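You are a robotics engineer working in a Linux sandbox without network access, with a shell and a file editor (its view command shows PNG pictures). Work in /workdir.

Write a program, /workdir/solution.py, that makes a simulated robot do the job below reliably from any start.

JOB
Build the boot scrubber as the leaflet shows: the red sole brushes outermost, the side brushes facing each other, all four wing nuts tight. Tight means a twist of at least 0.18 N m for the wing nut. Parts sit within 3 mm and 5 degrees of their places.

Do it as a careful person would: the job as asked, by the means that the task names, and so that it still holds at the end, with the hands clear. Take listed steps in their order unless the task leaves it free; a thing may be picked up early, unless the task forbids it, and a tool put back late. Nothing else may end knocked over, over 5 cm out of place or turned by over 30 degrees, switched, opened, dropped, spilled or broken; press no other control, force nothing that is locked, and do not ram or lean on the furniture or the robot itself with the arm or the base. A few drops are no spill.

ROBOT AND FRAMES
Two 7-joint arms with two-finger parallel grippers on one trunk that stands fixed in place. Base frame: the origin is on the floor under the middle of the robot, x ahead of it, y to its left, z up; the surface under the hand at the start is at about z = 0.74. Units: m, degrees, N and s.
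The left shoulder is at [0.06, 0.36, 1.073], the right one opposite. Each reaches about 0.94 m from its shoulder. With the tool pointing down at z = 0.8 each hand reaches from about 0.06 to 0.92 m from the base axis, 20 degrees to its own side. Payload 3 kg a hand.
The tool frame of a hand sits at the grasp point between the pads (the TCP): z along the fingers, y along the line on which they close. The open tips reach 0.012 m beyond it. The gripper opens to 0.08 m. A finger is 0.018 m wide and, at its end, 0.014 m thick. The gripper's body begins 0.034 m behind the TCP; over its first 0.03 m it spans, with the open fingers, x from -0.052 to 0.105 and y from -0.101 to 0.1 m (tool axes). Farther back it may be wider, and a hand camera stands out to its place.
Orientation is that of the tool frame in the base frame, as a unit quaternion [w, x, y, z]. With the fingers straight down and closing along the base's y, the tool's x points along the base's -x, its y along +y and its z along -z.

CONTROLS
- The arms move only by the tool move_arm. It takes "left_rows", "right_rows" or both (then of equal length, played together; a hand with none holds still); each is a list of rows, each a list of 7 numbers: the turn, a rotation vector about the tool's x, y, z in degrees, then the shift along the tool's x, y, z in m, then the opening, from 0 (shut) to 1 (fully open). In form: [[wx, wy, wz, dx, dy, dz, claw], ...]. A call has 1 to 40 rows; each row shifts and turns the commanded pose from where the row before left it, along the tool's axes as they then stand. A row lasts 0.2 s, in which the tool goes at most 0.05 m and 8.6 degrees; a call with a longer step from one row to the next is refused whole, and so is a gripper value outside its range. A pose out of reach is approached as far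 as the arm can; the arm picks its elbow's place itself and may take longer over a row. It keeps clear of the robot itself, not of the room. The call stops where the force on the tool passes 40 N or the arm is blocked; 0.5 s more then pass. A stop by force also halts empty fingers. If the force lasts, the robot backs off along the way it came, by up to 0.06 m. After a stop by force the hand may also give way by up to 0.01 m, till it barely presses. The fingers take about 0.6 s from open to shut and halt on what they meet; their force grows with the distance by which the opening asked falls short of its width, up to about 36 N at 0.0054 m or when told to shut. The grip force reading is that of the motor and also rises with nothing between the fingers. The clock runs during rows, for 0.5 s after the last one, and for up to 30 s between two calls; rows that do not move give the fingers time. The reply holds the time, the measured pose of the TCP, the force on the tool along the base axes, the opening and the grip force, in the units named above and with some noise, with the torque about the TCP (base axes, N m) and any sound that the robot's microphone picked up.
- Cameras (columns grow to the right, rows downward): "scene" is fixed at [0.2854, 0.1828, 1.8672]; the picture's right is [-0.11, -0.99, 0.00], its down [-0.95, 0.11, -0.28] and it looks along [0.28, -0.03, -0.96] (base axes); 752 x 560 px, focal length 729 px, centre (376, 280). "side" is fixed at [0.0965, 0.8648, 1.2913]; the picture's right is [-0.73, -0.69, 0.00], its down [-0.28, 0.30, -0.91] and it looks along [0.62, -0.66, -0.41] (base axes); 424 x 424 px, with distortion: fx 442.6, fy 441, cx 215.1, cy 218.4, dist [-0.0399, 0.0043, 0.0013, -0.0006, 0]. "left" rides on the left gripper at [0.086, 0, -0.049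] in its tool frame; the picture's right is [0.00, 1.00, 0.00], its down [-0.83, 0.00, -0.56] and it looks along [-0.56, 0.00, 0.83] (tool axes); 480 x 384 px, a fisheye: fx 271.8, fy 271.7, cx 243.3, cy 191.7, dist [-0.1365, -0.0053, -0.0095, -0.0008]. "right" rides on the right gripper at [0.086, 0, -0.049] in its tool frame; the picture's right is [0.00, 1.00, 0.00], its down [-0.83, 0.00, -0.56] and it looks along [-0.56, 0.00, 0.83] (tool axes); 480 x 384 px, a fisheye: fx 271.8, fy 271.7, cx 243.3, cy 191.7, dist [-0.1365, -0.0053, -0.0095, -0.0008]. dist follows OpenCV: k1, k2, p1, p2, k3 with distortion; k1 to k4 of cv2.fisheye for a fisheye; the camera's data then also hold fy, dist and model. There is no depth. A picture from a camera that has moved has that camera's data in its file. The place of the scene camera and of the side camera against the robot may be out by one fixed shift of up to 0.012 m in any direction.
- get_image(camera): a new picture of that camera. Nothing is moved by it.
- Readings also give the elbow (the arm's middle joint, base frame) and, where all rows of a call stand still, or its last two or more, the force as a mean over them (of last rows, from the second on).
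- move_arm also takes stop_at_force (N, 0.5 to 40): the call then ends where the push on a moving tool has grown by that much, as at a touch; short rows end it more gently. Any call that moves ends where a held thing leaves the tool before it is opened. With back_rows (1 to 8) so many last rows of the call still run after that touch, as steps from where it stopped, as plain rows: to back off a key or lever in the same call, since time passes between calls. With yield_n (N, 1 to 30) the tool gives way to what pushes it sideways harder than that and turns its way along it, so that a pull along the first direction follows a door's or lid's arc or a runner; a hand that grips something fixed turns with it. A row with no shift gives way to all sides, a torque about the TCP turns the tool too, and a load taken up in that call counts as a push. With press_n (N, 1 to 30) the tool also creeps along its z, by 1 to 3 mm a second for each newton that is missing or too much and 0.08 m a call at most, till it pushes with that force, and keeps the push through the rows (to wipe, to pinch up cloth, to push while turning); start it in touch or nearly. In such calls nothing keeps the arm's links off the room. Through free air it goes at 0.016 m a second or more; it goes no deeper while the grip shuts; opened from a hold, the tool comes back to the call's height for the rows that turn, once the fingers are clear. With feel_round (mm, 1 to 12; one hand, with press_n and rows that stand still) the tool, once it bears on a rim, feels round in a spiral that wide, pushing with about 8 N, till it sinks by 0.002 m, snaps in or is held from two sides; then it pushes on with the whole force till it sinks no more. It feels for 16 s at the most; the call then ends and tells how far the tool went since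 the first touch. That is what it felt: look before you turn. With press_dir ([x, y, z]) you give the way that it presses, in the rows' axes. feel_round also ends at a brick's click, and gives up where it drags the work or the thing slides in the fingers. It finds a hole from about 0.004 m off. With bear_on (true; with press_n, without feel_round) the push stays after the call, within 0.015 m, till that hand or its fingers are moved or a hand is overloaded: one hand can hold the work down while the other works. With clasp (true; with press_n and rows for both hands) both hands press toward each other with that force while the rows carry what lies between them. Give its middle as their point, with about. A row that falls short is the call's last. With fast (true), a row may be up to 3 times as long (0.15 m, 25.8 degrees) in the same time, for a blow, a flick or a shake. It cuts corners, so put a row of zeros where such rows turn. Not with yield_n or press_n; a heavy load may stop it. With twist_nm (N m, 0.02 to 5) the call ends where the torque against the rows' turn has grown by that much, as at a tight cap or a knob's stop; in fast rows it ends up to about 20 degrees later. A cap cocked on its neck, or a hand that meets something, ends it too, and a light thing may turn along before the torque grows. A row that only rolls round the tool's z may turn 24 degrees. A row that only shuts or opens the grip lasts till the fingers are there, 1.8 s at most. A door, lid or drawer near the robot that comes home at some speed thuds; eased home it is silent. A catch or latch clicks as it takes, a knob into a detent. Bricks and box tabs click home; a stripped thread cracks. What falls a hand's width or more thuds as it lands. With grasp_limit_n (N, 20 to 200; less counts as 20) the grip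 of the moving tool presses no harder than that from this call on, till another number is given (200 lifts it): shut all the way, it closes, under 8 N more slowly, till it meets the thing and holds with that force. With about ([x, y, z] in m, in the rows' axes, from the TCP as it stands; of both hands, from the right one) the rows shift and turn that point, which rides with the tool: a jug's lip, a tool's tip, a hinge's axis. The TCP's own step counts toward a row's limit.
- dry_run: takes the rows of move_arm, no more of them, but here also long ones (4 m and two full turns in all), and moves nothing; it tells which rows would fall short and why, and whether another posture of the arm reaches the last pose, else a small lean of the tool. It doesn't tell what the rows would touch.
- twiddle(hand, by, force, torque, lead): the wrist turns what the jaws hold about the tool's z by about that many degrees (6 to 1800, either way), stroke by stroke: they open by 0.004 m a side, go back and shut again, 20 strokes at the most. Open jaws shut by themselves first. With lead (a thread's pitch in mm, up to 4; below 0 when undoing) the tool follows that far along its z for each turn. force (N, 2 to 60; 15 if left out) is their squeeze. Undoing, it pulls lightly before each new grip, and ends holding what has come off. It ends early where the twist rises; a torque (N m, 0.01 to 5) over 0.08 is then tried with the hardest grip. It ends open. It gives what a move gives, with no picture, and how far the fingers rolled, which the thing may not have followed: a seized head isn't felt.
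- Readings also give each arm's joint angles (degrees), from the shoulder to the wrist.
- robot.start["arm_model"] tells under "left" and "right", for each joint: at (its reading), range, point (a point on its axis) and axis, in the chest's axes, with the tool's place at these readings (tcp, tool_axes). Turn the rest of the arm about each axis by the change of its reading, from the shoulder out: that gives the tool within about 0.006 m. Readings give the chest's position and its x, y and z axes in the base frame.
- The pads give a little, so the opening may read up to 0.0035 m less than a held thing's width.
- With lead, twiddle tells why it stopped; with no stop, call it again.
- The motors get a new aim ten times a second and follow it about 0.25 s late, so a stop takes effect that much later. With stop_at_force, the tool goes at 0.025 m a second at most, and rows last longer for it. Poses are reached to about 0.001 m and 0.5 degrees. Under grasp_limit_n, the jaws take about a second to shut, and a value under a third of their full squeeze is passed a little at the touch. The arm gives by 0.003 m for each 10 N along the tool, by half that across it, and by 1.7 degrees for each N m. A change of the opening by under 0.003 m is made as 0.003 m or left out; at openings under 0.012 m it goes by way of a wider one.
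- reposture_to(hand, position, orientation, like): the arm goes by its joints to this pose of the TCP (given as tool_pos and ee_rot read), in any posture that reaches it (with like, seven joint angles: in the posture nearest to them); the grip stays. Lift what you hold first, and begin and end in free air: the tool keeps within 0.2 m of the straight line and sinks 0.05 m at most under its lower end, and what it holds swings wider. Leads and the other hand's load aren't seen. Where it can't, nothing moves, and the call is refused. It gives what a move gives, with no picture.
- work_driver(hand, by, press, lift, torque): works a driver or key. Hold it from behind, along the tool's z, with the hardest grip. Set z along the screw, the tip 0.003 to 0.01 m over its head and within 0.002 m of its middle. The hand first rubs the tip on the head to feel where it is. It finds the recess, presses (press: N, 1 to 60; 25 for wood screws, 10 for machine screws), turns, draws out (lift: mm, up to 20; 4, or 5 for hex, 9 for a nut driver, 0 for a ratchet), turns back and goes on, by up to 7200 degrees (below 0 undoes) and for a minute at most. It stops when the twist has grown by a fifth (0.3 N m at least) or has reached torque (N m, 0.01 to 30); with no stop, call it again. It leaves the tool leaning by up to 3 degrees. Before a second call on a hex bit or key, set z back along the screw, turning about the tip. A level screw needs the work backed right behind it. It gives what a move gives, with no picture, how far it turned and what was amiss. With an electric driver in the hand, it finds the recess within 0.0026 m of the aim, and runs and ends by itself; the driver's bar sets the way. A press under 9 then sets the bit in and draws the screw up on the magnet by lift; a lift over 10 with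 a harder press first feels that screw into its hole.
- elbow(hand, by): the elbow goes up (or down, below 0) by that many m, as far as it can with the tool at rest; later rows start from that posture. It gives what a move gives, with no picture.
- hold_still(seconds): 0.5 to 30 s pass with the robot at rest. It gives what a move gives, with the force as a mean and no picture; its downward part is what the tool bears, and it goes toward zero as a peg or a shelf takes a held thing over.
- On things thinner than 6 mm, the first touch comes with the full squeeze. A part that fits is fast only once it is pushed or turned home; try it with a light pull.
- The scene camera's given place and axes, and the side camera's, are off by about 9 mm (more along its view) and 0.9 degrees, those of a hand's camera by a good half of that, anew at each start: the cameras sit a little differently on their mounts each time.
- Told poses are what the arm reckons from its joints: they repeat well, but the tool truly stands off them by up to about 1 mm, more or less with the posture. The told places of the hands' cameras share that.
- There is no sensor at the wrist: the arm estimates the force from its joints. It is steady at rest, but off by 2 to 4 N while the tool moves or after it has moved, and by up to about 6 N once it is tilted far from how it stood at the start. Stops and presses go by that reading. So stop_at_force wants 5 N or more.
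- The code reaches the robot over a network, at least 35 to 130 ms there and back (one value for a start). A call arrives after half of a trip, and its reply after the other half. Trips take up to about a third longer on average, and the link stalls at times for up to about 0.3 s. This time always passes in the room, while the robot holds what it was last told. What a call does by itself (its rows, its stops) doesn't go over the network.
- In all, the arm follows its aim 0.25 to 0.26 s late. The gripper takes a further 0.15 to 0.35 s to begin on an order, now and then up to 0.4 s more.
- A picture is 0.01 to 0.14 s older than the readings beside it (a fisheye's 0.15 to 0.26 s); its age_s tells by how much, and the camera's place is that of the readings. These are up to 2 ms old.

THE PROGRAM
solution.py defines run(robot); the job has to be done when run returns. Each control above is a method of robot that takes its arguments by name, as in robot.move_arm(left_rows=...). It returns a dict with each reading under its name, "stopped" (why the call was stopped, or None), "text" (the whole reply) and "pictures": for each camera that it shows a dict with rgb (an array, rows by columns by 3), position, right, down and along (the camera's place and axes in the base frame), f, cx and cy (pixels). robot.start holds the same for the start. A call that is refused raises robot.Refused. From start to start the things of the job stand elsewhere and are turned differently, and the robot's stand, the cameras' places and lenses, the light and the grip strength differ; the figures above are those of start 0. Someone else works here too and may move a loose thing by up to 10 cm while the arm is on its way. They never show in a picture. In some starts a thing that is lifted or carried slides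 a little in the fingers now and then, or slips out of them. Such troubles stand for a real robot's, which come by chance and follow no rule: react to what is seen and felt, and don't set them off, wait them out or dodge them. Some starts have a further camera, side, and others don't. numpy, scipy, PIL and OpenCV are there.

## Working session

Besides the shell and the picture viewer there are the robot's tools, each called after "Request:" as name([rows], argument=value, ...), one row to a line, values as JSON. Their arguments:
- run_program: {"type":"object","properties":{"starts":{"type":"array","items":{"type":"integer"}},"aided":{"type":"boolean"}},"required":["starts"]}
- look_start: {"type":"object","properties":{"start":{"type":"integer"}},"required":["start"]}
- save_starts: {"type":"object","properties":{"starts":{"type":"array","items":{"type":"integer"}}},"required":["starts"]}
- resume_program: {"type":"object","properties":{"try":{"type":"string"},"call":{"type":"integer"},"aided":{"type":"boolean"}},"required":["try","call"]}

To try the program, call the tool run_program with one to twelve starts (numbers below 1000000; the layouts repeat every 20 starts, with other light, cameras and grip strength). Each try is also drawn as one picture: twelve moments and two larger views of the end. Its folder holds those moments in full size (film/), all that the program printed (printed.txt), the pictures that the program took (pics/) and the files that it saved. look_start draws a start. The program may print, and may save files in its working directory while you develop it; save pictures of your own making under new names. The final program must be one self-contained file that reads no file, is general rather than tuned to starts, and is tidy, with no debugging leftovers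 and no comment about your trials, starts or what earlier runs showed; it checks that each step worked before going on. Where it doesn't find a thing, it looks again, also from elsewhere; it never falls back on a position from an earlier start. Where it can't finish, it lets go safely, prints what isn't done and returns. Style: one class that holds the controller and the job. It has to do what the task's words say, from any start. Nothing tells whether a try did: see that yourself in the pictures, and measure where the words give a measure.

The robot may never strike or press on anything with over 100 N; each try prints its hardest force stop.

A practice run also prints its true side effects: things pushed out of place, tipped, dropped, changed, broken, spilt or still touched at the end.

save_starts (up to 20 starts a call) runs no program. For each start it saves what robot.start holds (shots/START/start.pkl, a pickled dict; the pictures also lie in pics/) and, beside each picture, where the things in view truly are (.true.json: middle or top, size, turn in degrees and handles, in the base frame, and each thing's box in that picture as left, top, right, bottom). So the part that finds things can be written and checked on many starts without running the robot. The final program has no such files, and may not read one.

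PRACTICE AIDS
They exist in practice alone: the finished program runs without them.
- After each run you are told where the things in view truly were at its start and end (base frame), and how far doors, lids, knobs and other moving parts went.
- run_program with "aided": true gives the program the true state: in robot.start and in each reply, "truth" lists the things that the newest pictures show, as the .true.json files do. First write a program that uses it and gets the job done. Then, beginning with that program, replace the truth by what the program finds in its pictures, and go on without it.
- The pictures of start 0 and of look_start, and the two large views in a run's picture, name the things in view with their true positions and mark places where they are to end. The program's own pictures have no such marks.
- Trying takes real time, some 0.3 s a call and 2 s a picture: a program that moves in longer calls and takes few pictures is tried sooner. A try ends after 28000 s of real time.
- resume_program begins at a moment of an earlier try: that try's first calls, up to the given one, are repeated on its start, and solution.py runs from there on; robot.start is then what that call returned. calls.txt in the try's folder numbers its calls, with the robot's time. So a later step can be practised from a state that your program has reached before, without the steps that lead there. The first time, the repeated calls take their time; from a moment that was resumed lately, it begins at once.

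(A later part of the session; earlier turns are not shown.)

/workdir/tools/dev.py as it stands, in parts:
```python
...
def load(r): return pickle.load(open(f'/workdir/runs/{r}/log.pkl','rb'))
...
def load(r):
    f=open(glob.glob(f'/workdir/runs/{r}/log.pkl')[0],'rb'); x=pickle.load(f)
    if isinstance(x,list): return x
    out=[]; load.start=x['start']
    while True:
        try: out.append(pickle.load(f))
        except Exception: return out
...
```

```bash
cd /workdir; cut -c1-230 runs/012_start0/out.txt
```

```text
50 c31 p14 survey ba65 le67 sq64 sq72 re64 re68 ye66 ye55 cl75 cl74 si62 si62 wi62 wi57 wi59 sp77 sp76 sp69 sp65 wi53 cpu 18
50 c31 p14 fetch [-70.  -0.   0.][0. 0. 0.]
70 c35 p16 base left [-0.   0.1  0. ][-0.  0. -0.] 0.674
95 c45 p18 base left [ 1.9 -5.1 -0. ][ 0.  -0.   0.5] 0.649
103 c49 p20 inspect yellow sole brush 0.596 [489.4 258.8 745.5][ 0.9 -3.2 30.5] moved 4.003
103 c49 p20 plan left 1.438 0.0 [ 0.  0. 12.][  -0. -180.   -0.] 0.042 (np.float64(1.13681320967423), 0.003, 0.036000000000000004)
108 c52 p21 last look 0.008 [ 0.  0. -0.][-0. -0. -0.]
Trying again: the yellow sole brush has moved.
130 c69 p29 survey ba77 le77 sq72 sq70 re71 re66 ye68 ye64 cl73 cl84 si59 si65 wi59 sp77 wi59 sp77 sp67 sp70 wi61 wi55 cpu 34
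154 c74 p31 base left [-0.1  0.2 -0. ][-0. -0.  0.] 0.641
161 c78 p33 inspect yellow sole brush 0.682 [407.7 317.4 740. ][-0.  -0.  33.6] moved 0.11
161 c78 p33 plan left 1.262 0.2 [ 0.  0. 15.][  -0. -180.   -0.] 0.042 (np.float64(0.8364187784339976), 0.0, 0.036000000000000004)
166 c81 p34 last look 0.688 [ 0.2  0.1 -0. ][-0. -0.  0.]
178 c86 p35 hold yellow sole brush 0.672 0.679 [-0.1 -0.   1. ][ 0. -1. -0.]
178 c86 p35 hover 0.781 [-0.7  0.4  0. ][ 0.   0.  -0.3]
181 c88 p35 lowered 2.197 rim 8.0 fall 0.0
182 c89 p35 let go at 2.197
193 c95 p37 base left [ 0.4  0.1 -0. ][-0. -0. -0.] 0.649
193 c95 p37 sight yellow sole brush (0.64, '[0.2 0.2 0.2][-3.2  0.4  0.3]') (0.57, '[0.2 0.  0.4][-3.6  0.2  0.2]')
193 c95 p37 ====== yellow sole brush 1 cpu 36
201 c99 p39 inspect yellow sole brush 0.752 [852.  470.9 753. ][73.  63.2 63.2] moved 0.956
201 c99 p39 plan left 43.326 10.2 [-42.   16.    9.7][   0.   127.3 -127.3] 0.048 None
207 c102 p40 last look 0.732 [ 0.5 -0.1 -0. ][ 0.  0. -0.]
218 c107 p41 hold yellow sole brush 0.452 0.51 [-2.6 -0.   5. ][-0.  -0.1  0. ]
238 c115 p43 hold yellow sole brush 0.458 0.534 [-1.1  0.1 -0.4][0.  0.1 0. ]
259 c124 p45 base right [0.  0.2 0. ][-0.   0.  -0.1] 0.667
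267 c128 p47 inspect yellow sole brush 0.642 [ 450.3 -419.8  740. ][ -0.   -0.  179.9] moved 0.874
267 c128 p47 plan right 7.952 2.0 [14.   0.  18.6][180.   0.  -0.] 0.042 (np.float64(5.906350094123781), 0.003, 0.03)
271 c131 p48 last look 0.681 [ 0.  -0.1  0. ][0. 0. 0.]
Trying again: the yellow sole brush slipped out of the right hand.
303 c154 p56 survey ba75 le64 sq62 sq71 re62 re63 ye57 cl82 cl82 si67 si61 wi53 wi61 sp73 sp74 wi59 sp70 sp63 wi50 cpu 56
324 c158 p58 base right [-0.6  0.4  0. ][-0.   0.  -0.1] 0.665
331 c162 p60 inspect yellow sole brush 0.668 [ 456.4 -416.8  740. ][0. 0. 2.] moved 0.763
331 c162 p60 plan right 6.828 1.0 [ 0.   0.  18.6][  -0. -180.   -0.] 0.042 (np.float64(5.771782419824785), 0.003, 0.03)
335 c165 p61 last look 0.681 [0. 0. 0.][ 0.  0. -0.]
347 c170 p62 hold yellow sole brush 0.673 0.678 [-0.3  0.1 -0.4][-0.   0.4  0.2]
347 c170 p62 hover 0.586 [-0.  -0.2 -0. ][ 0. -0. -0.]
350 c172 p62 lowered 3.006 rim 8.0 fall 3.0
350 c172 p62 let go at 3.006
360 c178 p64 base right [-0.2 -0.   0. ][-0.  0.  0.] 0.684
360 c178 p64 sight yellow sole brush (0.71, '[ 0.7 -0.5 -0.9][-1.3 -0.6 -0.1]') (0.64, '[ 0.7 -0.5 -0.9][-1.3 -0.6 -0.1]')
360 c178 p64 ====== yellow sole brush 2 cpu 59
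372 c183 p66 base left [ 0.  -0.2 -0. ][-0.  -0.   0.1] 0.634
379 c187 p68 inspect red sole brush 0.707 [735.8 417.8 748.7][  0.   -0.  108.9] moved 0.923
379 c187 p68 plan left 7.046 1.0 [ 0.   0.  18.6][180.   0.  -0.] 0.042 (np.float64(5.623751139577939), 0.003, 0.03)
382 c190 p69 last look 0.678 [ 0.1  0.1 -0. ][ 0.   0.  -0.1]
392 c195 p70 hold red sole brush 0.488 0.648 [ 0.  -0.   1.4][ 0.  -1.1 -0. ]
392 c195 p70 hover 0.747 [-0.4  0.7  0. ][-0.  -0.  -0.2]
395 c197 p70 lowered 2.894 rim 8.0 fall 3.0
395 c197 p70 let go at 2.894
405 c203 p72 base left [-0.1 -0.  -0. ][ 0. -0. -0.] 0.656
405 c203 p72 sight red sole brush (0.67, '[-0.4  0.8 -1.3][0.5 0.1 0.1]') (0.6, '[-0.5  0.8 -1.4][0.6 0.1 0.1]')
405 c203 p72 ====== red sole brush 3 cpu 63
413 c207 p74 inspect red sole brush 0.704 [645.5 392.3 748.7][  0.    0.  -88.2] moved 0.718
413 c207 p74 plan left 9.139 3.0 [28.   0.  18.6][  0. 180.   0.] 0.042 (np.float64(5.646099288999681), 0.003, 0.03)
416 c210 p75 last look 0.0 [ 0. -0. -0.][0. 0. 0.]
Trying again: the red sole brush has moved.
440 c227 p83 survey ba58 le71 sq64 sq72 re68 cl83 cl86 si66 si67 wi58 wi59 wi64 sp75 sp75 sp70 sp65 wi53 cpu 79
464 c232 p85 base left [ 0.   0.1 -0. ][ 0.  -0.   0.1] 0.64
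471 c236 p87 inspect red sole brush 0.731 [645.7 392.5 748.7][ 0.  -0.  91.8] moved 0.39
471 c236 p87 plan left 8.152 2.0 [14.   0.  18.6][180.   0.   0.] 0.042 (np.float64(5.6516554903726925), 0.003, 0.03)
474 c239 p88 last look 0.508 [-0. -0. -0.][0. 0. 0.]
484 c244 p89 hold red sole brush 0.563 0.563 [-0.  -0.   0.1][ 0.   0.1 -0. ]
484 c244 p89 hover 0.776 [-0.  -0.1  0. ][ 0. -0.  0.]
487 c246 p89 lowered 2.799 rim 8.0 fall 3.0
487 c246 p89 let go at 2.799
497 c252 p91 base left [-0.3  0.4 -0. ][-0. -0. -0.] 0.657
497 c252 p91 sight red sole brush (0.74, '[-0.  -0.4  0.7][-4.  -0.3  0.1]') (0.67, '[-0.  -0.4  0.7][-4.  -0.3  0. ]')
Trying again: the red sole brush does not sit at its place.
522 c269 p99 survey ba49 le79 sq71 sq71 re67 cl84 cl74 si66 si59 wi61 sp68 sp79 wi61 sp75 wi62 sp72 wi55 cpu 94
522 c269 p99 ====== red sole brush 4 cpu 94
546 c273 p101 base right [0.3 0.5 0. ][-0.   0.  -0.1] 0.659
553 c277 p103 inspect clamp bar 0.874 [ 583.9 -185.3  748.7][ -0.   -0.  -90.1] moved 0.092
553 c277 p103 plan right 5.656 1.0 [ 0.   0.  14.6][180.   0.  -0.] 0.04 (np.float64(4.2588972690826985), 0.03, 0.034)
556 c280 p104 last look 0.868 [-0.   0.3 -0. ][-0. -0. -0.]
566 c285 p105 hold clamp bar 0.65 0.649 [-0.4 -0.   0.7][-0.  -0.3  0.1]
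566 c285 p105 hover 0.703 [ 0.7 -0.2 -0. ][-0.  -0.  -0.4]
571 c287 p105 lowered 63.982 rim 82.0 fall 30.0
572 c288 p105 let go at 63.082
580 c294 p107 base right [-0.   0.2  0. ][-0.  0.  0.] 0.606
580 c294 p107 sight clamp bar (0.65, '[-0.   1.3  1.9][ 0.1 -0.9  0.6]') (0.58, '[-0.   1.3  2. ][ 0.1 -0.9  0.6]')
580 c294 p107 ====== clamp bar 5 cpu 103
591 c298 p109 inspect clamp bar 0.887 [ 640.  -185.1  748.7][ -0.   -0.  -90.1] moved 0.35
591 c298 p109 plan right 7.082 1.0 [-0.   0.  14.6][180.   0.   0.] 0.034 (np.float64(3.1757292406769757), 0.03, 0.034)
596 c301 p110 last look 0.863 [-0.1  0.2 -0. ][-0. -0. -0.]
605 c306 p111 hold clamp bar 0.694 0.694 [-0.4 -0.   0.7][-0.  -0.2  0.1]
605 c306 p111 hover 0.669 [ 0.1 -0.6 -0. ][-0.  -0.   0.6]
612 c308 p111 lowered 29.693 rim 82.0 fall 30.0
612 c308 p111 let go at 29.693
620 c314 p113 base right [ 0.1  0.1 -0. ][-0. -0.  0.] 0.612
620 c314 p113 sight clamp bar (0.87, '[ 0.2 -0.2  1.2][-0.7  0.9  0.2]') (0.78, '[ 0.2 -0.2  1.1][-0.6  0.9  0.2]')
620 c314 p113 ====== clamp bar 6 cpu 110
632 c319 p115 base left [-0.1 -0.3 -0. ][-0.   0.   0.1] 0.606
639 c323 p117 inspect spacer 0.716 [688.  279.5 748.7][  0.   -0.  -78.4] moved 0.437
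639 c323 p117 plan left 3.261 0.2 [-0.  0. 18.][-109.6  142.8   -0. ] 0.034 (np.float64(3.039647414209885), 0.025, 0.028)
643 c326 p118 last look 0.568 [-0.1  0.2 -0. ][-0.  -0.  -0.1]
652 c331 p119 hold spacer 0.656 0.66 [ 0.9  0.  -0. ][-0.  -0.1  0. ]
652 c331 p119 hover 0.606 [ 0.4  0.5 -0. ][0.  0.  0.1]
658 c333 p119 lowered 26.592 rim 72.0 fall 25.0
658 c333 p119 let go at 26.592
666 c339 p121 base left [ 0.2  0.1 -0. ][ 0. -0.  0.] 0.601
666 c339 p121 sight spacer (0.57, '[ 0.1  0.2 -0.5][ 0.1 -0.   5.6]') (0.52, '[ 0.1  0.2 -0.6][-0.   0.1 -6.9]')
666 c339 p121 ====== spacer 7 cpu 113
674 c343 p123 inspect spacer 0.755 [747.3 270.6 748.7][-0.   0.  -5.9] moved 0.437
674 c343 p123 plan left 3.266 0.2 [-0. -0. 18.][  0. 180.   0.] 0.034 (np.float64(3.057602153137005), 0.025, 0.028)
677 c346 p124 last look 0.709 [-0.1  0.1 -0. ][-0.  -0.  -0.1]
686 c351 p125 hold spacer 0.822 0.822 [-0.   0.   0.4][ 0.   0.1 -0. ]
686 c351 p125 hover 0.558 [-0.7  0.5  0. ][ 0.  -0.   0.1]
692 c353 p125 lowered 24.281 rim 72.0 fall 25.0
692 c353 p125 let go at 24.281
700 c359 p127 base left [-0.2  0.3 -0. ][-0.  -0.  -0.1] 0.604
700 c359 p127 sight spacer (0.63, '[-0.1 -0.4 -0.7][-0.1 -0.   2.6]') (0.58, '[-0.  -0.3 -1. ][-0.  -0.1 -2.1]')
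700 c359 p127 ====== spacer 8 cpu 115
708 c363 p129 inspect spacer 0.737 [551.9 414.3 748.7][ -0.  -0. -56.] moved 0.605
708 c363 p129 plan left 3.253 0.2 [ 0. -0. 18.][  90.  -155.9   -0. ] 0.034 (np.float64(3.04035858638626), 0.025, 0.028)
712 c366 p130 last look 0.707 [-0.1 -0.1 -0. ][-0.  -0.   0.1]
721 c371 p131 hold spacer 0.834 0.834 [ 0.3 -0.   0.1][ 0.  -0.1  0. ]
721 c371 p131 hover 0.573 [-0.6  0.6  0. ][-0.   0.  -0.1]
727 c373 p131 lowered 25.309 rim 72.0 fall 25.0
727 c373 p131 let go at 25.309
736 c379 p133 base left [-0.1 -0.1 -0. ][-0.  0. -0.] 0.613
736 c379 p133 sight spacer (0.69, '[-0.1 -0.1 -1.8][-0.1 -0.   4.4]') (0.6, '[-0.2  0.  -1.9][ 0.  -0.  -4.6]')
736 c379 p133 ====== spacer 9 cpu 117
743 c383 p135 inspect spacer 0.779 [816.1 197.4 748.8][   2.4 -126.2 -126.2] moved 0.244
743 c383 p135 plan left 47.268 2.0 [ -0.  -11.   14.5][-90.  -0.  -0.] 0.038 None
748 c386 p136 last look 0.611 [ 0.1 -0.1 -0. ][-0.  -0.   0.4]
768 c398 p138 inspect spacer 0.807 [425.2 230.5 748.8][ 29.2 110.7 110.7] moved 0.901
768 c398 p138 plan left 35.39 3.4 [13.2  0.   3.1][-51.3 -51.3  79. ] 0.034 None
774 c401 p139 last look 0.76 [-0.  -0.1 -0. ][ 0.  -0.  -0.1]
798 c413 p141 inspect spacer 0.75 [456.9 261.3 740. ][ -0.   -0.  -60.5] moved 22.859
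798 c413 p141 plan left 3.224 0.2 [-0.  0. 18.][-68.9 166.3  -0. ] 0.034 (np.float64(3.0151894688092584), 0.025, 0.028)
802 c416 p142 last look 0.811 [-0.1 -0.  -0. ][-0.  -0.   0.2]
812 c421 p143 hold spacer 0.819 0.819 [-0.9 -0.   0.4][ 0.  -0.1  0. ]
812 c421 p143 hover 0.446 [0.4 0.2 0. ][-0.   0.  -0.1]
816 c423 p143 lowered 53.187 rim 72.0 fall 25.0
819 c424 p143 let go at 25.487
827 c430 p145 base left [-0.1 -0.  -0. ][-0. -0. -0.] 0.609
827 c430 p145 sight spacer (0.65, '[ 0.2 -0.  -1.7][-0.   0.   2.1]') (0.58, '[ 0.3 -0.  -1.8][ 0.   0.  -6.6]')
827 c430 p145 ====== spacer 10 cpu 122
838 c435 p147 base right [ 0.4 -0.1 -0. ][-0.  -0.  -0.1] 0.62
845 c439 p149 inspect side brush 0.657 [ 698.  -185.2  748.7][ -0.  -0. -90.] moved 0.249
845 c439 p149 plan right 1.533 0.0 [-0.  13.9 25. ][180.   0.   0.] 0.068 (np.float64(1.1169049128574322), 0.0, 0.062)
847 c442 p150 last look 0.614 [-0.1 -0.   0. ][-0.  0.  0.]
858 c447 p151 hold side brush 0.462 0.462 [-0.6 -0.1  0.9][-0.   0.1  0.1]
858 c447 p151 hover 0.651 [ 0.6 -0.2 -0. ][ 0.  -0.   0.3]
864 c449 p151 lowered 1.72 rim 50.0 fall 0.0
864 c449 p151 let go at 1.72
873 c455 p153 base right [-0.3  0.2 -0. ][ 0. -0. -0.] 0.612
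873 c455 p153 sight side brush (0.66, '[-0.1  0.3  1. ][-2.7 -0.3  0.4]') (0.59, '[-0.1  0.3  1. ][-2.7 -0.4  0.4]')
873 c455 p153 ====== side brush 11 cpu 124
880 c459 p155 inspect side brush 0.678 [ 783.7 -185.   748.7][ -0.  -0. -90.] moved 0.32
880 c459 p155 plan right 3.263 2.0 [-28.   13.9  25. ][180.   0.  -0.] 0.068 (np.float64(0.8258213907472481), 0.0, 0.062)
883 c462 p156 last look 0.678 [ 0.   0.1 -0. ][-0. -0. -0.]
894 c467 p157 hold side brush 0.357 0.358 [-0.7 -0.   0.4][ 0.  -0.6 -0. ]
894 c467 p157 hover 0.705 [-0.3 -0.2 -0. ][-0.  -0.   0.1]
900 c469 p157 lowered 0.964 rim 50.0 fall 0.0
900 c469 p157 let go at 0.964
911 c475 p159 base right [ 0.2 -0.  -0. ][-0. -0.  0.] 0.602
911 c475 p159 sight side brush (0.56, '[0.1 1.  0.1][-0.2 -0.1  0.1]') (0.5, '[0.1 1.  0.1][-0.2 -0.2  0.1]')
911 c475 p159 ====== side brush 12 cpu 126
919 c479 p161 inspect wing nut 0.611 [ 732.5 -320.1  748.7][  0.   0. -90.] moved 0.493
919 c479 p161 plan right 6.65 1.0 [-0.   0.  15.1][180.   0.   0.] 0.024 (np.float64(3.669042335362629), 0.004, 0.024)
922 c482 p162 last look 0.575 [ 0.  -0.1 -0. ][ 0.  -0.   0.3]
932 c487 p163 hold wing nut 0.591 0.589 [-0.2 -0.   0.6][-0.  -0.6 -0. ]
932 c487 p163 hover 0.666 [-0.3 -0.8  0. ][ 0.  -0.  -0.3]
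935 c489 p163 lowered 5.604 rim 14.0 fall 4.0
935 c489 p163 let go at 5.604
946 c495 p165 base right [-0. -0. -0.][-0. -0. -0.] 0.596
946 c495 p165 sight wing nut (0.39, '[ 0.3  0.8 -0.9][ 0.1 -0.1 -0.6]') (0.35, '[ 0.3  0.9 -0.9][ 0.1 -0.1 -0.6]')
946 c495 p165 ====== wing nut 13 cpu 128
1051 c528 p165 twiddle None .0]
right_contact_force: [0.1, -0.2, 1.2]
right_mean force: [0.27, -0.36, 1.13]
right_ft_torque: [-0.06, 0.02, -0.14]
right_width: 0.043
right_grasp_force: 0.0
right_joint angles: [-91.5, -69.5, 114.9, 80.7, 64.2, 70.3, 16.7]
right_elbow: [0.1429, -0.0538, 1.1511]
chest position: [-0.0, -0.0001, 1.073]
chest axes: [[1.0, 0.0, 0.0], [0.0, 1.0, 0.0], [0.0, 0.0, 1.0]]
fingers rolled: 720.0
strokes: 5 -0.421
1119 c529 p165 twiddle None 0.001]
right_contact_force: [1.8, -0.9, 1.3]
right_mean force: [1.64, -0.97, 1.27]
right_ft_torque: [0.2, 0.13, -0.11]
right_width: 0.0437
right_grasp_force: 0.0
right_joint angles: [-90.2, -73.0, 110.9, 80.1, 68.7, 73.4, 95.8]
right_elbow: [0.138, -0.0491, 1.137]
chest position: [-0.0, -0.0001, 1.073]
chest axes: [[1.0, 0.0, 0.0], [0.0, 1.0, 0.0], [0.0, 0.0, 1.0]]
fingers rolled: 620.0
strokes: 6 -2.121
1130 c535 p167 base right [ 0.3  0.  -0. ][ 0. -0.  0.] 0.63
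1130 c535 p167 sight wing nut (0.4, '[ 0.3  0.3 -1. ][-0.1 -0.3 -3.8]') (0.35, '[ 0.1  0.2 -0.8][-0.1 -0.2 -3.6]')
1138 c539 p169 inspect wing nut 0.6 [ 665.  -333.6  755.8][ 86.2 -30.5 -30.5] moved 0.452
1138 c539 p169 plan right 34.934 4.4 [-7.9  0.  14.1][-86.6  86.6 -56.2] 0.05 None
1141 c542 p170 last look 0.592 [ 0.1 -0.   0. ][ 0.  -0.  -0.4]
1167 c555 p172 base left [-0.3 -0.1 -0. ][-0.  -0.   0.1] 0.532
1173 c559 p174 inspect wing nut 0.563 [ 436.2 -238.1  740. ][  0.   -0.  119.9] moved 6.054
1173 c559 p174 plan left 5.044 1.0 [-0.   0.  15.1][180.   0.   0.] 0.03 (np.float64(2.150120644300855), 0.004, 0.024)
1177 c562 p175 last look 0.417 [-0.2 -0.  -0. ][ 0.  -0.   1.2]
1187 c567 p176 hold wing nut 0.41 0.468 [ 0.4 -0.   1.5][-0.  3.  0.]
1187 c567 p176 hover 0.41 [ 0.6 -0.6 -0. ][0. 0. 0.]
1190 c569 p176 lowered 6.785 rim 14.0 fall 4.0
1190 c569 p176 let go at 6.785
1199 c575 p178 base left [ 0.3  0.3 -0. ][-0.  -0.   0.2] 0.543
1199 c575 p178 sight wing nut (0.59, '[ 0.1  0.5 -0.3][ 0.1 -0.  -0.7]') (0.53, '[ 0.1  0.5 -0.3][ 0.1 -0.  -0.7]')
1199 c575 p178 ====== wing nut 14 cpu 133
1327 c618 p178 twiddle None 001]
right_contact_force: [1.6, -1.1, 1.9]
right_mean force: [1.66, -0.98, 1.81]
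right_ft_torque: [0.1, 0.02, -0.09]
right_width: 0.0796
right_grasp_force: 0.1
right_joint angles: [-74.3, -59.4, 42.2, 158.8, 36.6, 75.9, -59.8]
right_elbow: [0.0479, -0.1131, 1.287]
chest position: [-0.0, -0.0001, 1.073]
chest axes: [[1.0, 0.0, 0.0], [0.0, 1.0, 0.0], [0.0, 0.0, 1.0]]
fingers rolled: 720.0
strokes: 5 -1.293
1366 c619 p178 twiddle the twist at the wrist rose to the torque asked for .81, -1.25, 1.99]
right_ft_torque: [0.15, 0.27, -0.21]
right_width: 0.0796
right_grasp_force: 0.1
right_joint angles: [-74.2, -59.3, 42.1, 158.8, 36.5, 75.9, -59.7]
right_elbow: [0.0481, -0.1142, 1.2868]
chest position: [-0.0, -0.0001, 1.073]
chest axes: [[1.0, 0.0, 0.0], [0.0, 1.0, 0.0], [0.0, 0.0, 1.0]]
fingers rolled: 213.0
strokes: 4
stopped: the twist at the wrist rose to the torque asked for -1.093
1378 c625 p180 base left [ 0.1 -0.  -0. ][-0.   0.   0.1] 0.569
1378 c625 p180 sight wing nut (0.34, '[ 0.1 -0.9  0.6][ 0.1  0.  -6. ]') (0.23, '[-0.   0.8 -2.6][-0.   0.1  0.3]')
1389 c630 p182 inspect wing nut 0.658 [ 671.  -285.8  755.8][89.2 13.9 13.9] moved 0.587
1389 c630 p182 plan right 35.225 4.4 [-7.9  0.  14.1][-86.6  86.6 -56.2] 0.05 None
1392 c633 p183 last look 0.462 [-0.1 -0.   0. ][0. 0. 0.]
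1416 c645 p185 base right [0.1 0.1 0. ][-0. -0. -0.] 0.614
1422 c649 p187 inspect wing nut 0.492 [ 433.7 -238.2  740. ][  0.   0. 121.] moved 4.213
1422 c649 p187 plan right 4.078 1.0 [ 0.   0.  15.1][180.   0.  -0.] 0.03 (np.float64(2.6501456173889077), 0.004, 0.024)
1428 c652 p188 last look 0.47 [-0.1  0.1 -0. ][-0.  0.  0.]
1441 c657 p189 hold wing nut 0.585 0.576 [ 1.8 -0.  -0.3][-0. -1. -0.]
1441 c657 p189 hover 0.641 [-1.   0.1  0. ][-0.   0.  -0.6]
1444 c659 p189 lowered 13.509 rim 14.0 fall 4.0
1447 c660 p189 felt 5.709 [-1.2  0.4  7.8][ 0.1  0.1 -0. ]
1447 c660 p189 let go at 5.709
1458 c666 p191 base right [0.1 0.2 0. ][-0. -0.  0.] 0.621
1458 c666 p191 sight wing nut (0.61, '[0.2 0.1 0.7][0.2 0.  0.3]') (0.55, '[0.2 0.1 0.7][0.2 0.  0.3]')
1458 c666 p191 ====== wing nut 15 cpu 138
1606 c714 p191 twiddle None 4]
right_contact_force: [0.6, -0.7, -0.1]
right_mean force: [0.31, -0.7, 0.07]
right_ft_torque: [-0.06, 0.05, -0.06]
right_width: 0.0799
right_grasp_force: 0.0
right_joint angles: [-87.1, -57.8, 113.3, 109.2, 63.8, 61.5, 8.9]
right_elbow: [0.1211, -0.0722, 1.2139]
chest position: [-0.0, -0.0001, 1.073]
chest axes: [[1.0, 0.0, 0.0], [0.0, 1.0, 0.0], [0.0, 0.0, 1.0]]
fingers rolled: 720.0
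strokes: 5 -1.409
1642 c715 p191 twiddle the twist at the wrist rose to the torque asked for 0.21, -0.56, -1.37]
right_ft_torque: [-0.03, 0.16, -0.2]
right_width: 0.0441
right_grasp_force: 0.0
right_joint angles: [-86.8, -59.3, 112.3, 108.9, 65.3, 62.1, 31.0]
right_elbow: [0.12, -0.0689, 1.2079]
chest position: [-0.0, -0.0001, 1.073]
chest axes: [[1.0, 0.0, 0.0], [0.0, 1.0, 0.0], [0.0, 0.0, 1.0]]
fingers rolled: 228.0
strokes: 4
stopped: the twist at the wrist rose to the torque asked for -2.009
1652 c721 p193 base right [ 2.8  0.3 -0. ][-0.  -0.  -0.2] 0.596
1652 c721 p193 sight wing nut (0.31, '[-0.3 -0.1 -2.1][-0.  -0.   2.5]') (0.31, '[ 0.1 -1.2 -3.2][ 0.1  0.1 -3.5]')
1659 c725 p195 inspect wing nut 0.633 [ 768.7 -328.7  755.8][ 42.8 100.  100. ] moved 0.373
1659 c725 p195 plan right 46.225 1.0 [13.   0.   7.6][-69.3 -69.3  69.3] 0.05 None
1662 c728 p196 last look 0.614 [0.1 0.  0. ][-0.   0.   0.5]
1683 c740 p198 inspect wing nut 0.582 [ 421.6 -245.9  747.1][52.  91.1 91.1] moved 0.508
1683 c740 p198 plan right 36.243 6.2 [ 3.9  0.  17.5][-98.9 -98.9  44. ] 0.05 None
1687 c743 p199 last look 0.606 [-0.1 -0.   0. ][-0.   0.   0.3]
1708 c755 p201 inspect wing nut 0.537 [ 426.1 -241.3  740. ][  0.   -0.  -60.5] moved 4.217
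1708 c755 p201 plan right 4.086 1.0 [-0.   0.  15.1][  0. 180.   0.] 0.03 (np.float64(2.6501566497909534), 0.004, 0.024)
1714 c758 p202 last look 0.417 [-0.1  0.1 -0. ][ 0.  -0.   0.1]
1727 c763 p203 hold wing nut 0.507 0.496 [ 1.  -0.  -0.1][ 0.  -0.5  0. ]
1727 c763 p203 hover 0.583 [-0.3 -0.   0. ][-0.  -0.  -0.2]
1731 c765 p203 lowered 5.398 rim 14.0 fall 4.0
1731 c765 p203 let go at 5.398
1742 c771 p205 base right [-0.2 -0.3  0. ][-0.   0.   0.1] 0.572
1742 c771 p205 sight wing nut (0.58, '[0.5 0.2 0.2][0.1 0.1 0.1]') (0.53, '[0.5 0.1 0.2][0.1 0.1 0.1]')
1742 c771 p205 ====== wing nut 16 cpu 143
1874 c819 p205 twiddle None 
right_contact_force: [-0.5, -1.8, 0.0]
right_mean force: [-0.46, -1.74, -0.24]
right_ft_torque: [0.13, 0.01, -0.04]
right_width: 0.043
right_grasp_force: 0.1
right_joint angles: [-102.5, -66.9, 114.2, 88.7, 64.6, 69.1, 13.6]
right_elbow: [0.1991, -0.0799, 1.1659]
chest position: [-0.0, -0.0001, 1.073]
chest axes: [[1.0, 0.0, 0.0], [0.0, 1.0, 0.0], [0.0, 0.0, 1.0]]
fingers rolled: 720.0
strokes: 5 -1.136
1943 c820 p205 twiddle None 01]
right_contact_force: [0.7, -1.5, 1.0]
right_mean force: [0.61, -1.5, 0.94]
right_ft_torque: [0.23, -0.06, -0.01]
right_width: 0.0434
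right_grasp_force: 0.0
right_joint angles: [-102.7, -66.0, 115.3, 89.0, 63.4, 67.8, -12.1]
right_elbow: [0.1992, -0.0811, 1.17]
chest position: [-0.0, -0.0001, 1.073]
chest axes: [[1.0, 0.0, 0.0], [0.0, 1.0, 0.0], [0.0, 0.0, 1.0]]
fingers rolled: 301.0
strokes: 7 -1.536
1952 c826 p207 base right [ 0.6 -0.  -0. ][ 0.  -0.   0.1] 0.59
1952 c826 p207 sight wing nut (0.37, '[-1.1 -0.5 -1.5][0.  0.1 6.4]') (0.33, '[-1.1 -0.5 -1.6][0.  0.  6.3]')
The boot scrubber is built.
real 2539 s, cpu 144 s, calls 827, pics 207
```

```bash
cd /workdir; for s in 2 11 17; do echo == $s; grep -n "out of reach" runs/012_start$s/calls2.txt | head -3 | cut -c1-700; done; grep -n "fall short" runs/012_start2/calls2.txt | head
```

```text
== 2
690:690 1603.9 move_arm r 9  [0.7393, -0.0777, 0.9691] w 0.0795 0.2 F [0.4, -1.8, 0.8] T [0.0, 0.02, -0.11]  {'right hand out of reach, approached as far as the arm can': 'row 7 (row 7: joint 1 at its end (1 is at the shoulder); short by 0.008 m and 0.0 degrees)'}
696:696 1614.8 move_arm l 9  [0.739, 0.0775, 0.9703] w 0.08 0.1 F [1.4, -1.5, -0.5] T [0.23, -0.03, -0.01]  {'left hand out of reach, approached as far as the arm can': 'row 7 (row 7: joint 1 at its end (1 is at the shoulder); short by 0.008 m and 0.0 degrees)'}
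== 11
145:145 289.0 move_arm l 21  [0.6384, -0.0375, 0.9113] w 0.0255 37.5 F [1.1, -1.2, 0.2] T [-0.14, 0.24, 0.11]  {'left hand out of reach, approached as far as the arm can': 'row 16 (row 16: joint 1 at its end (1 is at the shoulder); short by 0.004 m and 1.0 degrees)'}
183:183 365.0 move_arm l 17  [0.635, -0.041, 0.9117] w 0.0255 36.9 F [1.1, 1.9, 0.5] T [-0.37, 0.05, -0.13]  {'left hand out of reach, approached as far as the arm can': 'row 12 (row 12: joint 1 at its end (1 is at the shoulder); short by 0.005 m and 1.0 degrees)'}
219:219 447.5 move_arm l 9  [0.7394, 0.078, 0.97] w 0.0794 0.1 F [0.4, -0.6, 0.9] T [-0.03, 0.13, 0.13]  {'left hand out of reach, approached as far as the arm can': 'row 7 (row 7: joint 1 at its end (1 is at the shoulder); short by 0.008 m and 0.0 degrees)'}
== 17
492:492 1149.4 move_arm l 9  [0.7401, 0.0798, 0.9696] w 0.0796 0.1 F [1.0, 1.5, 0.2] T [-0.05, -0.01, 0.06]  {'left hand out of reach, approached as far as the arm can': 'row 7 (row 7: joint 1 at its end (1 is at the shoulder); short by 0.009 m and 0.0 degrees)'}
497:497 1156.9 move_arm l 9  [0.74, 0.0791, 0.971] w 0.0796 0.0 F [0.8, -0.1, -1.1] T [-0.04, 0.03, -0.09]  {'left hand out of reach, approached as far as the arm can': 'row 7 (row 7: joint 1 at its end (1 is at the shoulder); short by 0.008 m and 0.0 degrees)'}
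502:502 1165.4 move_arm l 9  [0.74, 0.0805, 0.9693] w 0.0796 0.1 F [1.8, 0.2, 0.8] T [-0.02, -0.15, 0.08]  {'left hand out of reach, approached as far as the arm can': 'row 7 (row 7: joint 1 at its end (1 is at the shoulder); short by 0.009 m and 0.0 degrees)'}
261:261 dry_run left hand would fall short: row 4, 5, 6 (row 4: the arm is stretched; short by 0.003 m and 12.0 degrees; another posture of the arm reaches the last p
```

```bash
cd /workdir; for s in 2 11 17; do echo == $s; grep -v "^right_\|^chest\|^left_\|^fingers\|^strokes" runs/012_start$s/out.txt | grep -B2 "Trying again" | cut -c1-220 | head -40; done
```

```text
== 2
151 c79 p30 plan left 7.129 1.0 [-0.   0.  18.6][180.   0.   0.] 0.042 (np.float64(5.6424510914971835), 0.003, 0.03)
153 c82 p31 last look 0.0 [0. 0. 0.][ 0. -0.  0.]
Trying again: the red sole brush has moved.
--
496 c260 p89 inspect spacer 0.668 [807.6 175.6 748.8][ 69.8 -68.4 -68.4] moved 0.395
496 c260 p89 plan left 36.588 5.2 [ 3.6  0.  15. ][-98.9 -98.9  44. ] 0.034 None
Trying again: the left arm cannot take the spacer that way.
--
1435 c587 p152 last look 0.464 [0.1 0.  0. ][-0.   0.   0.1]
1458 c599 p154 inspect wing nut 0.329 [ 433.6 -233.8  740. ][  0.   -0.  125.9] moved 7.707
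Trying again: the wing nut is not where it was.
Trying again: the base is not to be seen.
Trying again: the base is not to be seen.
Trying again: the base is not to be seen.
1563 c671 p186 survey ba19 le63 sq65 sq58 wi35 cpu 104
1580 c676 p188 inspect wing nut 0.346 [563.4  96.1 740. ][ 0. -0. 76.] moved 15.921
Trying again: the wing nut is not where it was.
Trying again: the right arm fell short of its aim (out of reach).
Trying again: the left arm fell short of its aim (out of reach).
== 11
142 c69 p26 plan left 6.878 1.0 [ 0.   0.  18.6][180.   0.  -0.] 0.042 (np.float64(5.540045611532436), 0.003, 0.03)
148 c72 p27 last look 0.188 [-0. -0. -0.][ 0.  0. -0.]
Trying again: the yellow sole brush has moved.
--
275 c138 p51 plan left 7.044 1.0 [-0.   0.  18.6][180.   0.   0.] 0.042 (np.float64(5.555261488785661), 0.003, 0.03)
278 c141 p52 last look 0.69 [ 0.1 -0.1  0. ][ 0.  -0.  -0.1]
Trying again: the left arm fell short of its aim (out of reach).
--
351 c176 p64 plan left 6.614 1.0 [-0.   0.  18.6][180.   0.   0.] 0.042 (np.float64(5.555094594904658), 0.003, 0.03)
355 c179 p65 last look 0.688 [ 0.1 -0.1 -0. ][ 0.   0.  -0.1]
Trying again: the left arm fell short of its aim (out of reach).
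--
428 c210 p75 plan left 35.353 8.2 [-18.3   0.   17.6][179.    0.   18.8] 0.036 (np.float64(13.733382678717714), 0.003, 0.03)
436 c213 p76 last look 0.619 [0.2 0.1 0. ][-0.   0.  -0.1]
Trying again: something is in the way of the fingers at the red sole brush.
Trying again: the left arm fell short of its aim (out of reach).
Trying again: the left arm fell short of its aim (out of reach).
Trying again: the left arm fell short of its aim (out of reach).
Trying again: the left arm fell short of its aim (out of reach).
== 17
1128 c477 p124 plan right 38.618 5.6 [ 4.7  0.  16.4][-94.8 -94.8  48.3] 0.05 None
1132 c480 p125 last look 0.626 [-0.1  0.  -0. ][-0.   0.  -0.3]
Trying again: the wing nut slipped out of the right hand.
Trying again: the left arm fell short of its aim (out of reach).
Trying again: the left arm fell short of its aim (out of reach).
Trying again: the left arm fell short of its aim (out of reach).
Trying again: the left arm fell short of its aim (out of reach).
Trying again: the left arm fell short of its aim (out of reach).
Trying again: the left arm fell short of its aim (out of reach).
```

```bash
cd /workdir; cat > /tmp/a.py <<'E'
import pickle,numpy as np
f=open('runs/012_start11/log.pkl','rb'); s=pickle.load(f)['start']
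np.set_printoptions(precision=3,suppress=True,linewidth=200)
for h in ('left','right'):
    for k,v in s['arm_model'][h].items(): print(h,k,np.array(v).tolist())
print([k for k in s])
while True:
    try: d=pickle.load(f)
    except Exception: break
    h=d['cam']; r=d['read']
    if d['call']<225 and h=='left': print(d['call'],d['tag'],h,r[h+'_tool_pos'],r[h+'_joint angles'],r[h+'_elbow'])
E
python /tmp/a.py; sed -n 136,147p runs/012_start11/calls2.txt | cut -c1-250; grep "fall short" runs/012_start2/calls.txt | head -3; sed -n 259,263p runs/012_start2/calls.txt | cut -c1-300
```

```text
left at [5.06, -11.37, 3.47, 125.3, 0.77, 66.04, 8.22]
left range [[-164.0, 164.0], [-99.0, 99.0], [-164.0, 164.0], [6.0, 174.0], [-164.0, 164.0], [-33.0, 179.0], [-209.0, 119.0]]
left point [[0.06, 0.36, 0.0], [0.06, 0.36, 0.0], [-0.002, 0.3655, 0.3098], [0.0779, 0.3534, 0.326], [0.4583, 0.2977, 0.2455], [0.4583, 0.2977, 0.2455], [0.5454, 0.2852, 0.1385]]
left axis [[0.0, 0.0, -1.0], [0.0882, 0.9961, 0.0], [0.1963, -0.0174, -0.9804], [0.1472, 0.989, 0.0119], [-0.9046, 0.1298, 0.406], [0.1418, 0.9899, -0.0003], [0.0, 0.0003, 1.0]]
left slides [False, False, False, False, False, False, False]
left tcp [0.5454, 0.2852, 0.0385]
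left tool_axes [[-1.0, -0.0011, 0.0], [-0.0011, 1.0, -0.0003], [0.0, -0.0003, -1.0]]
right at [5.22, 2.27, 4.72, 114.69, -0.23, 63.01, 9.94]
right range [[-164.0, 164.0], [-99.0, 99.0], [-164.0, 164.0], [6.0, 174.0], [-164.0, 164.0], [-33.0, 179.0], [-209.0, 119.0]]
right point [[0.06, -0.36, 0.0], [0.06, -0.36, 0.0], [0.0725, -0.3589, 0.3158], [0.1537, -0.3446, 0.3125], [0.5276, -0.2788, 0.212], [0.5276, -0.2788, 0.212], [0.6143, -0.2635, 0.105]]
right axis [[0.0, 0.0, 1.0], [-0.0909, 0.9959, 0.0], [0.0395, 0.0036, 0.9992], [-0.1726, 0.985, 0.0033], [0.8777, 0.1553, -0.4533], [-0.1744, 0.9847, -0.0004], [0.0007, -0.0002, -1.0]]
right slides [False, False, False, False, False, False, False]
right tcp [0.6144, -0.2635, 0.005]
right tool_axes [[-1.0, -0.0019, -0.0007], [-0.0019, 1.0, -0.0002], [0.0007, -0.0002, -1.0]]
['stopped', 'text', 'clock', 'left_tool_pos', 'left_ee_rot', 'left_contact_force', 'left_ft_torque', 'left_width', 'left_grasp_force', 'left_joint angles', 'left_elbow', 'right_tool_pos', 'right_ee_rot', 'right_contact_force', 'right_ft_torque', 'right_width', 'right_grasp_force', 'right_joint angles', 'right_elbow', 'chest position', 'chest axes', 'truth', 'arm_model']
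3 survey left [0.4196, 0.4392, 1.0202] [-3.7, -23.7, -7.8, 149.4, -5.2, 61.9, -7.9] [0.0068, 0.3677, 1.395]
5 survey left [0.6994, 0.4392, 1.0204] [-1.8, 24.0, -6.0, 91.7, 1.5, 72.3, -7.9] [0.2631, 0.375, 1.3279]
7 survey left [0.6989, 0.1291, 1.0202] [16.9, 30.6, 2.9, 81.2, 1.1, 75.6, 19.2] [0.2809, 0.288, 1.3031]
9 survey left [0.4187, 0.1295, 1.0203] [22.2, -13.7, 8.8, 140.2, 7.0, 60.3, 26.8] [0.0592, 0.347, 1.3989]
27 survey left [0.6397, 0.0004, 0.9775] [23.7, 28.7, 9.7, 92.6, -5.6, 59.2, 80.8] [0.259, 0.2582, 1.3111]
29 survey left [0.6343, 0.0398, 0.9775] [11.3, 25.4, 20.4, 99.4, -10.2, 57.1, 6.4] [0.2559, 0.292, 1.325]
31 survey left [0.6709, 0.057, 0.9775] [1.3, 31.9, 30.4, 92.3, -17.7, 60.7, -67.2] [0.286, 0.313, 1.304]
33 measure_base left [0.6393, 0.0388, 0.9678] [12.7, 26.8, 18.8, 98.5, -10.0, 56.5, 6.2] [0.2608, 0.288, 1.32]
35 measure_base left [0.6705, 0.0532, 0.9677] [2.7, 32.6, 29.1, 92.3, -18.0, 59.9, -66.8] [0.2891, 0.3091, 1.301]
43 measure_base left [0.5981, 0.0397, 0.9689] [44.7, 20.0, -15.1, 108.0, 6.5, 52.6, -4.1] [0.205, 0.2469, 1.3429]
45 measure_base left [0.6299, 0.0524, 0.968] [33.5, 23.1, -5.8, 102.7, 3.0, 54.4, -79.1] [0.2312, 0.257, 1.332]
47 inspect left [0.4392, 0.3025, 0.8915] [25.8, -7.9, -18.2, 159.1, -4.8, 28.4, 3.2] [0.1021, 0.3681, 1.3971]
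49 inspect left [0.4448, 0.3069, 0.8913] [31.6, -7.4, -25.1, 158.3, -6.2, 28.5, -71.3] [0.1069, 0.3722, 1.396]
52 pick left [0.4468, 0.3021, 0.8064] [38.2, 11.7, -23.8, 157.9, 22.7, 9.1, -3.8] [0.189, 0.3009, 1.3669]
57 check_hold left [0.6201, 0.0488, 0.798] [50.4, 41.5, -22.4, 104.7, 23.8, 38.6, 25.4] [0.2541, 0.1751, 1.2591]
63 measure_base left [0.6011, 0.0406, 0.9679] [50.9, 21.2, -22.2, 107.5, 9.7, 52.9, -6.2] [0.2008, 0.236, 1.34]
65 measure_base left [0.6331, 0.0534, 0.968] [38.8, 23.8, -12.0, 102.0, 5.7, 54.7, -81.0] [0.2281, 0.2471, 1.3289]
67 inspect left [0.7718, 0.3551, 0.8993] [23.8, 44.0, -30.2, 85.4, 24.7, 57.5, -13.3] [0.3241, 0.2889, 1.2511]
69 inspect left [0.7769, 0.3603, 0.9002] [13.6, 41.6, -17.3, 84.9, 13.5, 55.3, -82.4] [0.327, 0.3211, 1.257]
72 pick left [0.7818, 0.3538, 0.8055] [27.6, 57.9, -36.3, 80.5, 37.9, 54.3, 42.0] [0.351, 0.263, 1.1852]
74 survey left [0.4594, 0.379, 0.9685] [46.8, -19.9, -50.6, 147.7, -16.1, 53.9, 29.4] [0.0659, 0.446, 1.388]
76 survey left [0.7389, 0.3796, 0.969] [30.4, 41.9, -44.4, 83.3, 30.7, 75.6, 1.5] [0.3089, 0.281, 1.2691]
78 survey left [0.7399, 0.0695, 0.9699] [42.1, 51.0, -35.0, 62.3, 31.8, 81.5, 29.5] [0.305, 0.202, 1.2189]
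80 survey left [0.4605, 0.0697, 0.9703] [80.1, 1.6, -46.1, 132.2, 10.1, 51.9, 47.5] [0.13, 0.3051, 1.3867]
92 measure_base left [0.5993, 0.0417, 0.9693] [156.1, -37.1, -116.8, 105.8, -37.7, 61.5, 23.6] [0.2911, 0.382, 1.303]
94 measure_base left [0.631, 0.0545, 0.9689] [151.9, -49.7, -108.4, 99.3, -50.2, 69.9, -48.4] [0.324, 0.4122, 1.2582]
96 inspect left [0.7726, 0.3523, 0.8946] [145.5, -52.0, -132.2, 84.0, -40.9, 62.6, 21.1] [0.3281, 0.4701, 1.2241]
98 inspect left [0.7761, 0.3571, 0.8942] [140.7, -58.1, -123.1, 82.0, -50.6, 67.4, -50.8] [0.3302, 0.4921, 1.202]
101 pick left [0.7822, 0.3558, 0.8099] [140.9, -71.4, -120.9, 76.2, -57.5, 67.0, -97.1] [0.3479, 0.5019, 1.1341]
106 check_hold left [0.631, 0.0037, 0.8053] [163.7, -67.7, -118.1, 92.9, -66.5, 62.9, 76.5] [0.375, 0.3761, 1.157]
112 measure_base left [0.6021, 0.0401, 0.969] [147.9, -60.4, -97.2, 102.6, -62.1, 77.6, 35.2] [0.3409, 0.4391, 1.22]
114 measure_base left [0.6342, 0.0534, 0.9687] [148.8, -68.7, -93.4, 96.5, -68.8, 84.6, -41.8] [0.3562, 0.443, 1.1829]
116 inspect left [0.6058, 0.338, 0.8943] [108.2, -61.9, -98.2, 122.4, -69.3, 69.0, 42.3] [0.226, 0.6039, 1.2119]
118 inspect left [0.61, 0.3425, 0.8944] [107.5, -69.1, -95.2, 121.1, -74.2, 75.0, -31.4] [0.2279, 0.6189, 1.1792]
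121 pick left [0.6118, 0.3383, 0.8065] [111.7, -74.3, -104.9, 119.6, -83.2, 69.7, -42.0] [0.2488, 0.6192, 1.138]
126 check_hold left [0.6129, 0.0937, 0.8053] [147.7, -66.5, -113.6, 106.8, -71.8, 62.5, 75.9] [0.3559, 0.4581, 1.1691]
132 measure_base left [0.6018, 0.0406, 0.9681] [147.7, -61.1, -96.7, 102.7, -62.6, 78.0, 35.3] [0.3422, 0.441, 1.217]
134 measure_base left [0.633, 0.053, 0.9688] [148.7, -68.3, -93.6, 96.8, -68.7, 84.3, -41.4] [0.3549, 0.443, 1.185]
136 inspect left [0.6722, 0.3381, 0.8927] [118.6, -64.1, -102.6, 108.3, -68.0, 71.1, 38.3] [0.2699, 0.578, 1.1951]
138 inspect left [0.6769, 0.3434, 0.893] [117.6, -70.7, -98.6, 106.9, -73.7, 76.6, -35.8] [0.2721, 0.59, 1.166]
141 pick left [0.6774, 0.3369, 0.8049] [121.1, -76.1, -106.6, 105.5, -80.3, 70.7, -47.3] [0.2889, 0.5869, 1.1261]
152 survey left [0.3681, 0.4881, 1.0522] [60.2, -81.3, -58.1, 146.3, -56.6, 107.4, 12.2] [-0.0309, 0.6599, 1.164]
154 survey left [0.6506, 0.4898, 1.0491] [107.0, -66.5, -83.3, 95.8, -65.2, 101.9, 5.2] [0.2217, 0.6089, 1.208]
156 survey left [0.6489, 0.18, 1.0508] [137.6, -63.6, -87.0, 92.1, -59.3, 98.8, 31.3] [0.323, 0.4881, 1.218]
158 survey left [0.3687, 0.1803, 1.0501] [107.1, -70.0, -61.5, 143.4, -48.9, 94.4, 55.7] [0.212, 0.6101, 1.2181]
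170 measure_base left [0.6023, 0.04, 0.9679] [149.4, -53.2, -102.5, 103.2, -55.4, 72.4, 32.6] [0.328, 0.425, 1.2479]
172 measure_base left [0.6343, 0.0524, 0.9684] [149.3, -63.2, -97.6, 97.0, -63.8, 80.0, -43.2] [0.348, 0.4359, 1.2059]
174 inspect left [0.3866, -0.0173, 0.8843] [149.3, -52.6, -99.2, 132.3, -65.2, 59.9, 42.4] [0.3241, 0.4223, 1.254]
176 inspect left [0.3927, -0.0175, 0.8846] [148.2, -62.3, -96.2, 130.7, -71.7, 68.0, -30.4] [0.344, 0.4399, 1.212]
179 pick left [0.3904, -0.0207, 0.7966] [156.9, -60.9, -111.2, 128.9, -77.4, 56.9, 36.5] [0.3572, 0.4031, 1.2008]
190 survey left [0.4178, 0.4393, 1.0225] [72.5, -81.4, -65.5, 143.2, -60.2, 103.1, 40.2] [0.0389, 0.6759, 1.154]
192 survey left [0.6995, 0.4394, 1.0194] [119.0, -71.4, -86.3, 86.4, -67.9, 101.9, 27.4] [0.276, 0.5809, 1.1791]
194 survey left [0.6997, 0.1293, 1.0191] [151.5, -70.7, -90.2, 76.4, -65.0, 99.6, 49.5] [0.3619, 0.43, 1.177]
196 survey left [0.4196, 0.1292, 1.0193] [120.5, -73.1, -71.9, 134.6, -57.5, 92.2, 78.2] [0.277, 0.5741, 1.1888]
208 inspect left [0.6088, 0.0963, 0.899] [142.1, -61.0, -103.5, 109.1, -65.3, 69.6, 37.4] [0.335, 0.4718, 1.209]
210 inspect left [0.6144, 0.0995, 0.8998] [140.7, -68.3, -99.0, 107.8, -71.4, 75.5, -36.1] [0.342, 0.4861, 1.1781]
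213 pick left [0.5991, 0.0908, 0.8111] [149.5, -65.5, -114.7, 103.0, -56.4, 66.3, 67.6] [0.3581, 0.4489, 1.1731]
216 survey left [0.4582, 0.3777, 0.9716] [76.3, -56.3, -75.4, 143.6, -51.1, 75.6, 57.0] [0.078, 0.6229, 1.266]
218 survey left [0.7393, 0.3794, 0.9699] [130.8, -60.3, -106.9, 81.7, -52.1, 85.3, 44.3] [0.3071, 0.525, 1.209]
221 survey left [0.4597, 0.3801, 0.9686] [83.7, -82.4, -75.4, 141.4, -66.7, 95.9, 67.1] [0.1052, 0.6771, 1.1351]
223 survey left [0.7394, 0.3797, 0.9699] [128.8, -77.1, -89.3, 79.6, -71.0, 98.3, 49.4] [0.3168, 0.548, 1.1449]
136 pic left #49 inspect
137 275.1 move_arm l 12  [0.6769, 0.3434, 0.893] w 0.0794 0.2 F [1.5, -0.1, 0.5] T [-0.15, 0.38, 0.13]  
138 pic left #50 inspect
139 dry_run every row is in reach
140 277.9 move_arm l 4  [0.6774, 0.3369, 0.8049] w 0.0414 0.1 F [1.4, 0.0, 0.6] T [-0.08, 0.2, 0.05]  
141 pic left #51 pick
142 281.3 move_arm l 13 {'stop_at_force': 8} [0.6775, 0.3372, 0.7677] w 0.0414 0.0 F [-0.3, 1.0, 1.9] T [-0.13, -0.06, 0.1]  
143 283.0 move_arm l 1  [0.6775, 0.3371, 0.7675] w 0.0255 37.0 F [-0.3, 1.1, 2.1] T [-0.12, -0.05, 0.09]  
144 285.0 move_arm l 7 {'stop_at_force': 20} [0.6777, 0.3374, 0.7882] w 0.0255 37.0 F [1.3, 0.4, -2.7] T [-0.23, 0.22, -0.13]  
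145 289.0 move_arm l 21  [0.6384, -0.0375, 0.9113] w 0.0255 37.5 F [1.1, -1.2, 0.2] T [-0.14, 0.24, 0.11]  {'left hand out of reach, approached as far as the arm can': 'row 16 (row 16: joint 1 at its end (1 is at the shoulder); short by 0.004 m and 1
146 dry_run every row is in reach
147 292.8 move_arm l 15  [0.389, -0.0204, 0.7741] w 0.0255 36.8 F [1.2, -0.8, 1.0] T [-0.13, 0.34, 0.17]  
259 496.1 s move_arm
260 496.2 s get_image
261 497.1 s dry_run
262 500.7 s move_arm
263 500.9 s get_image
```

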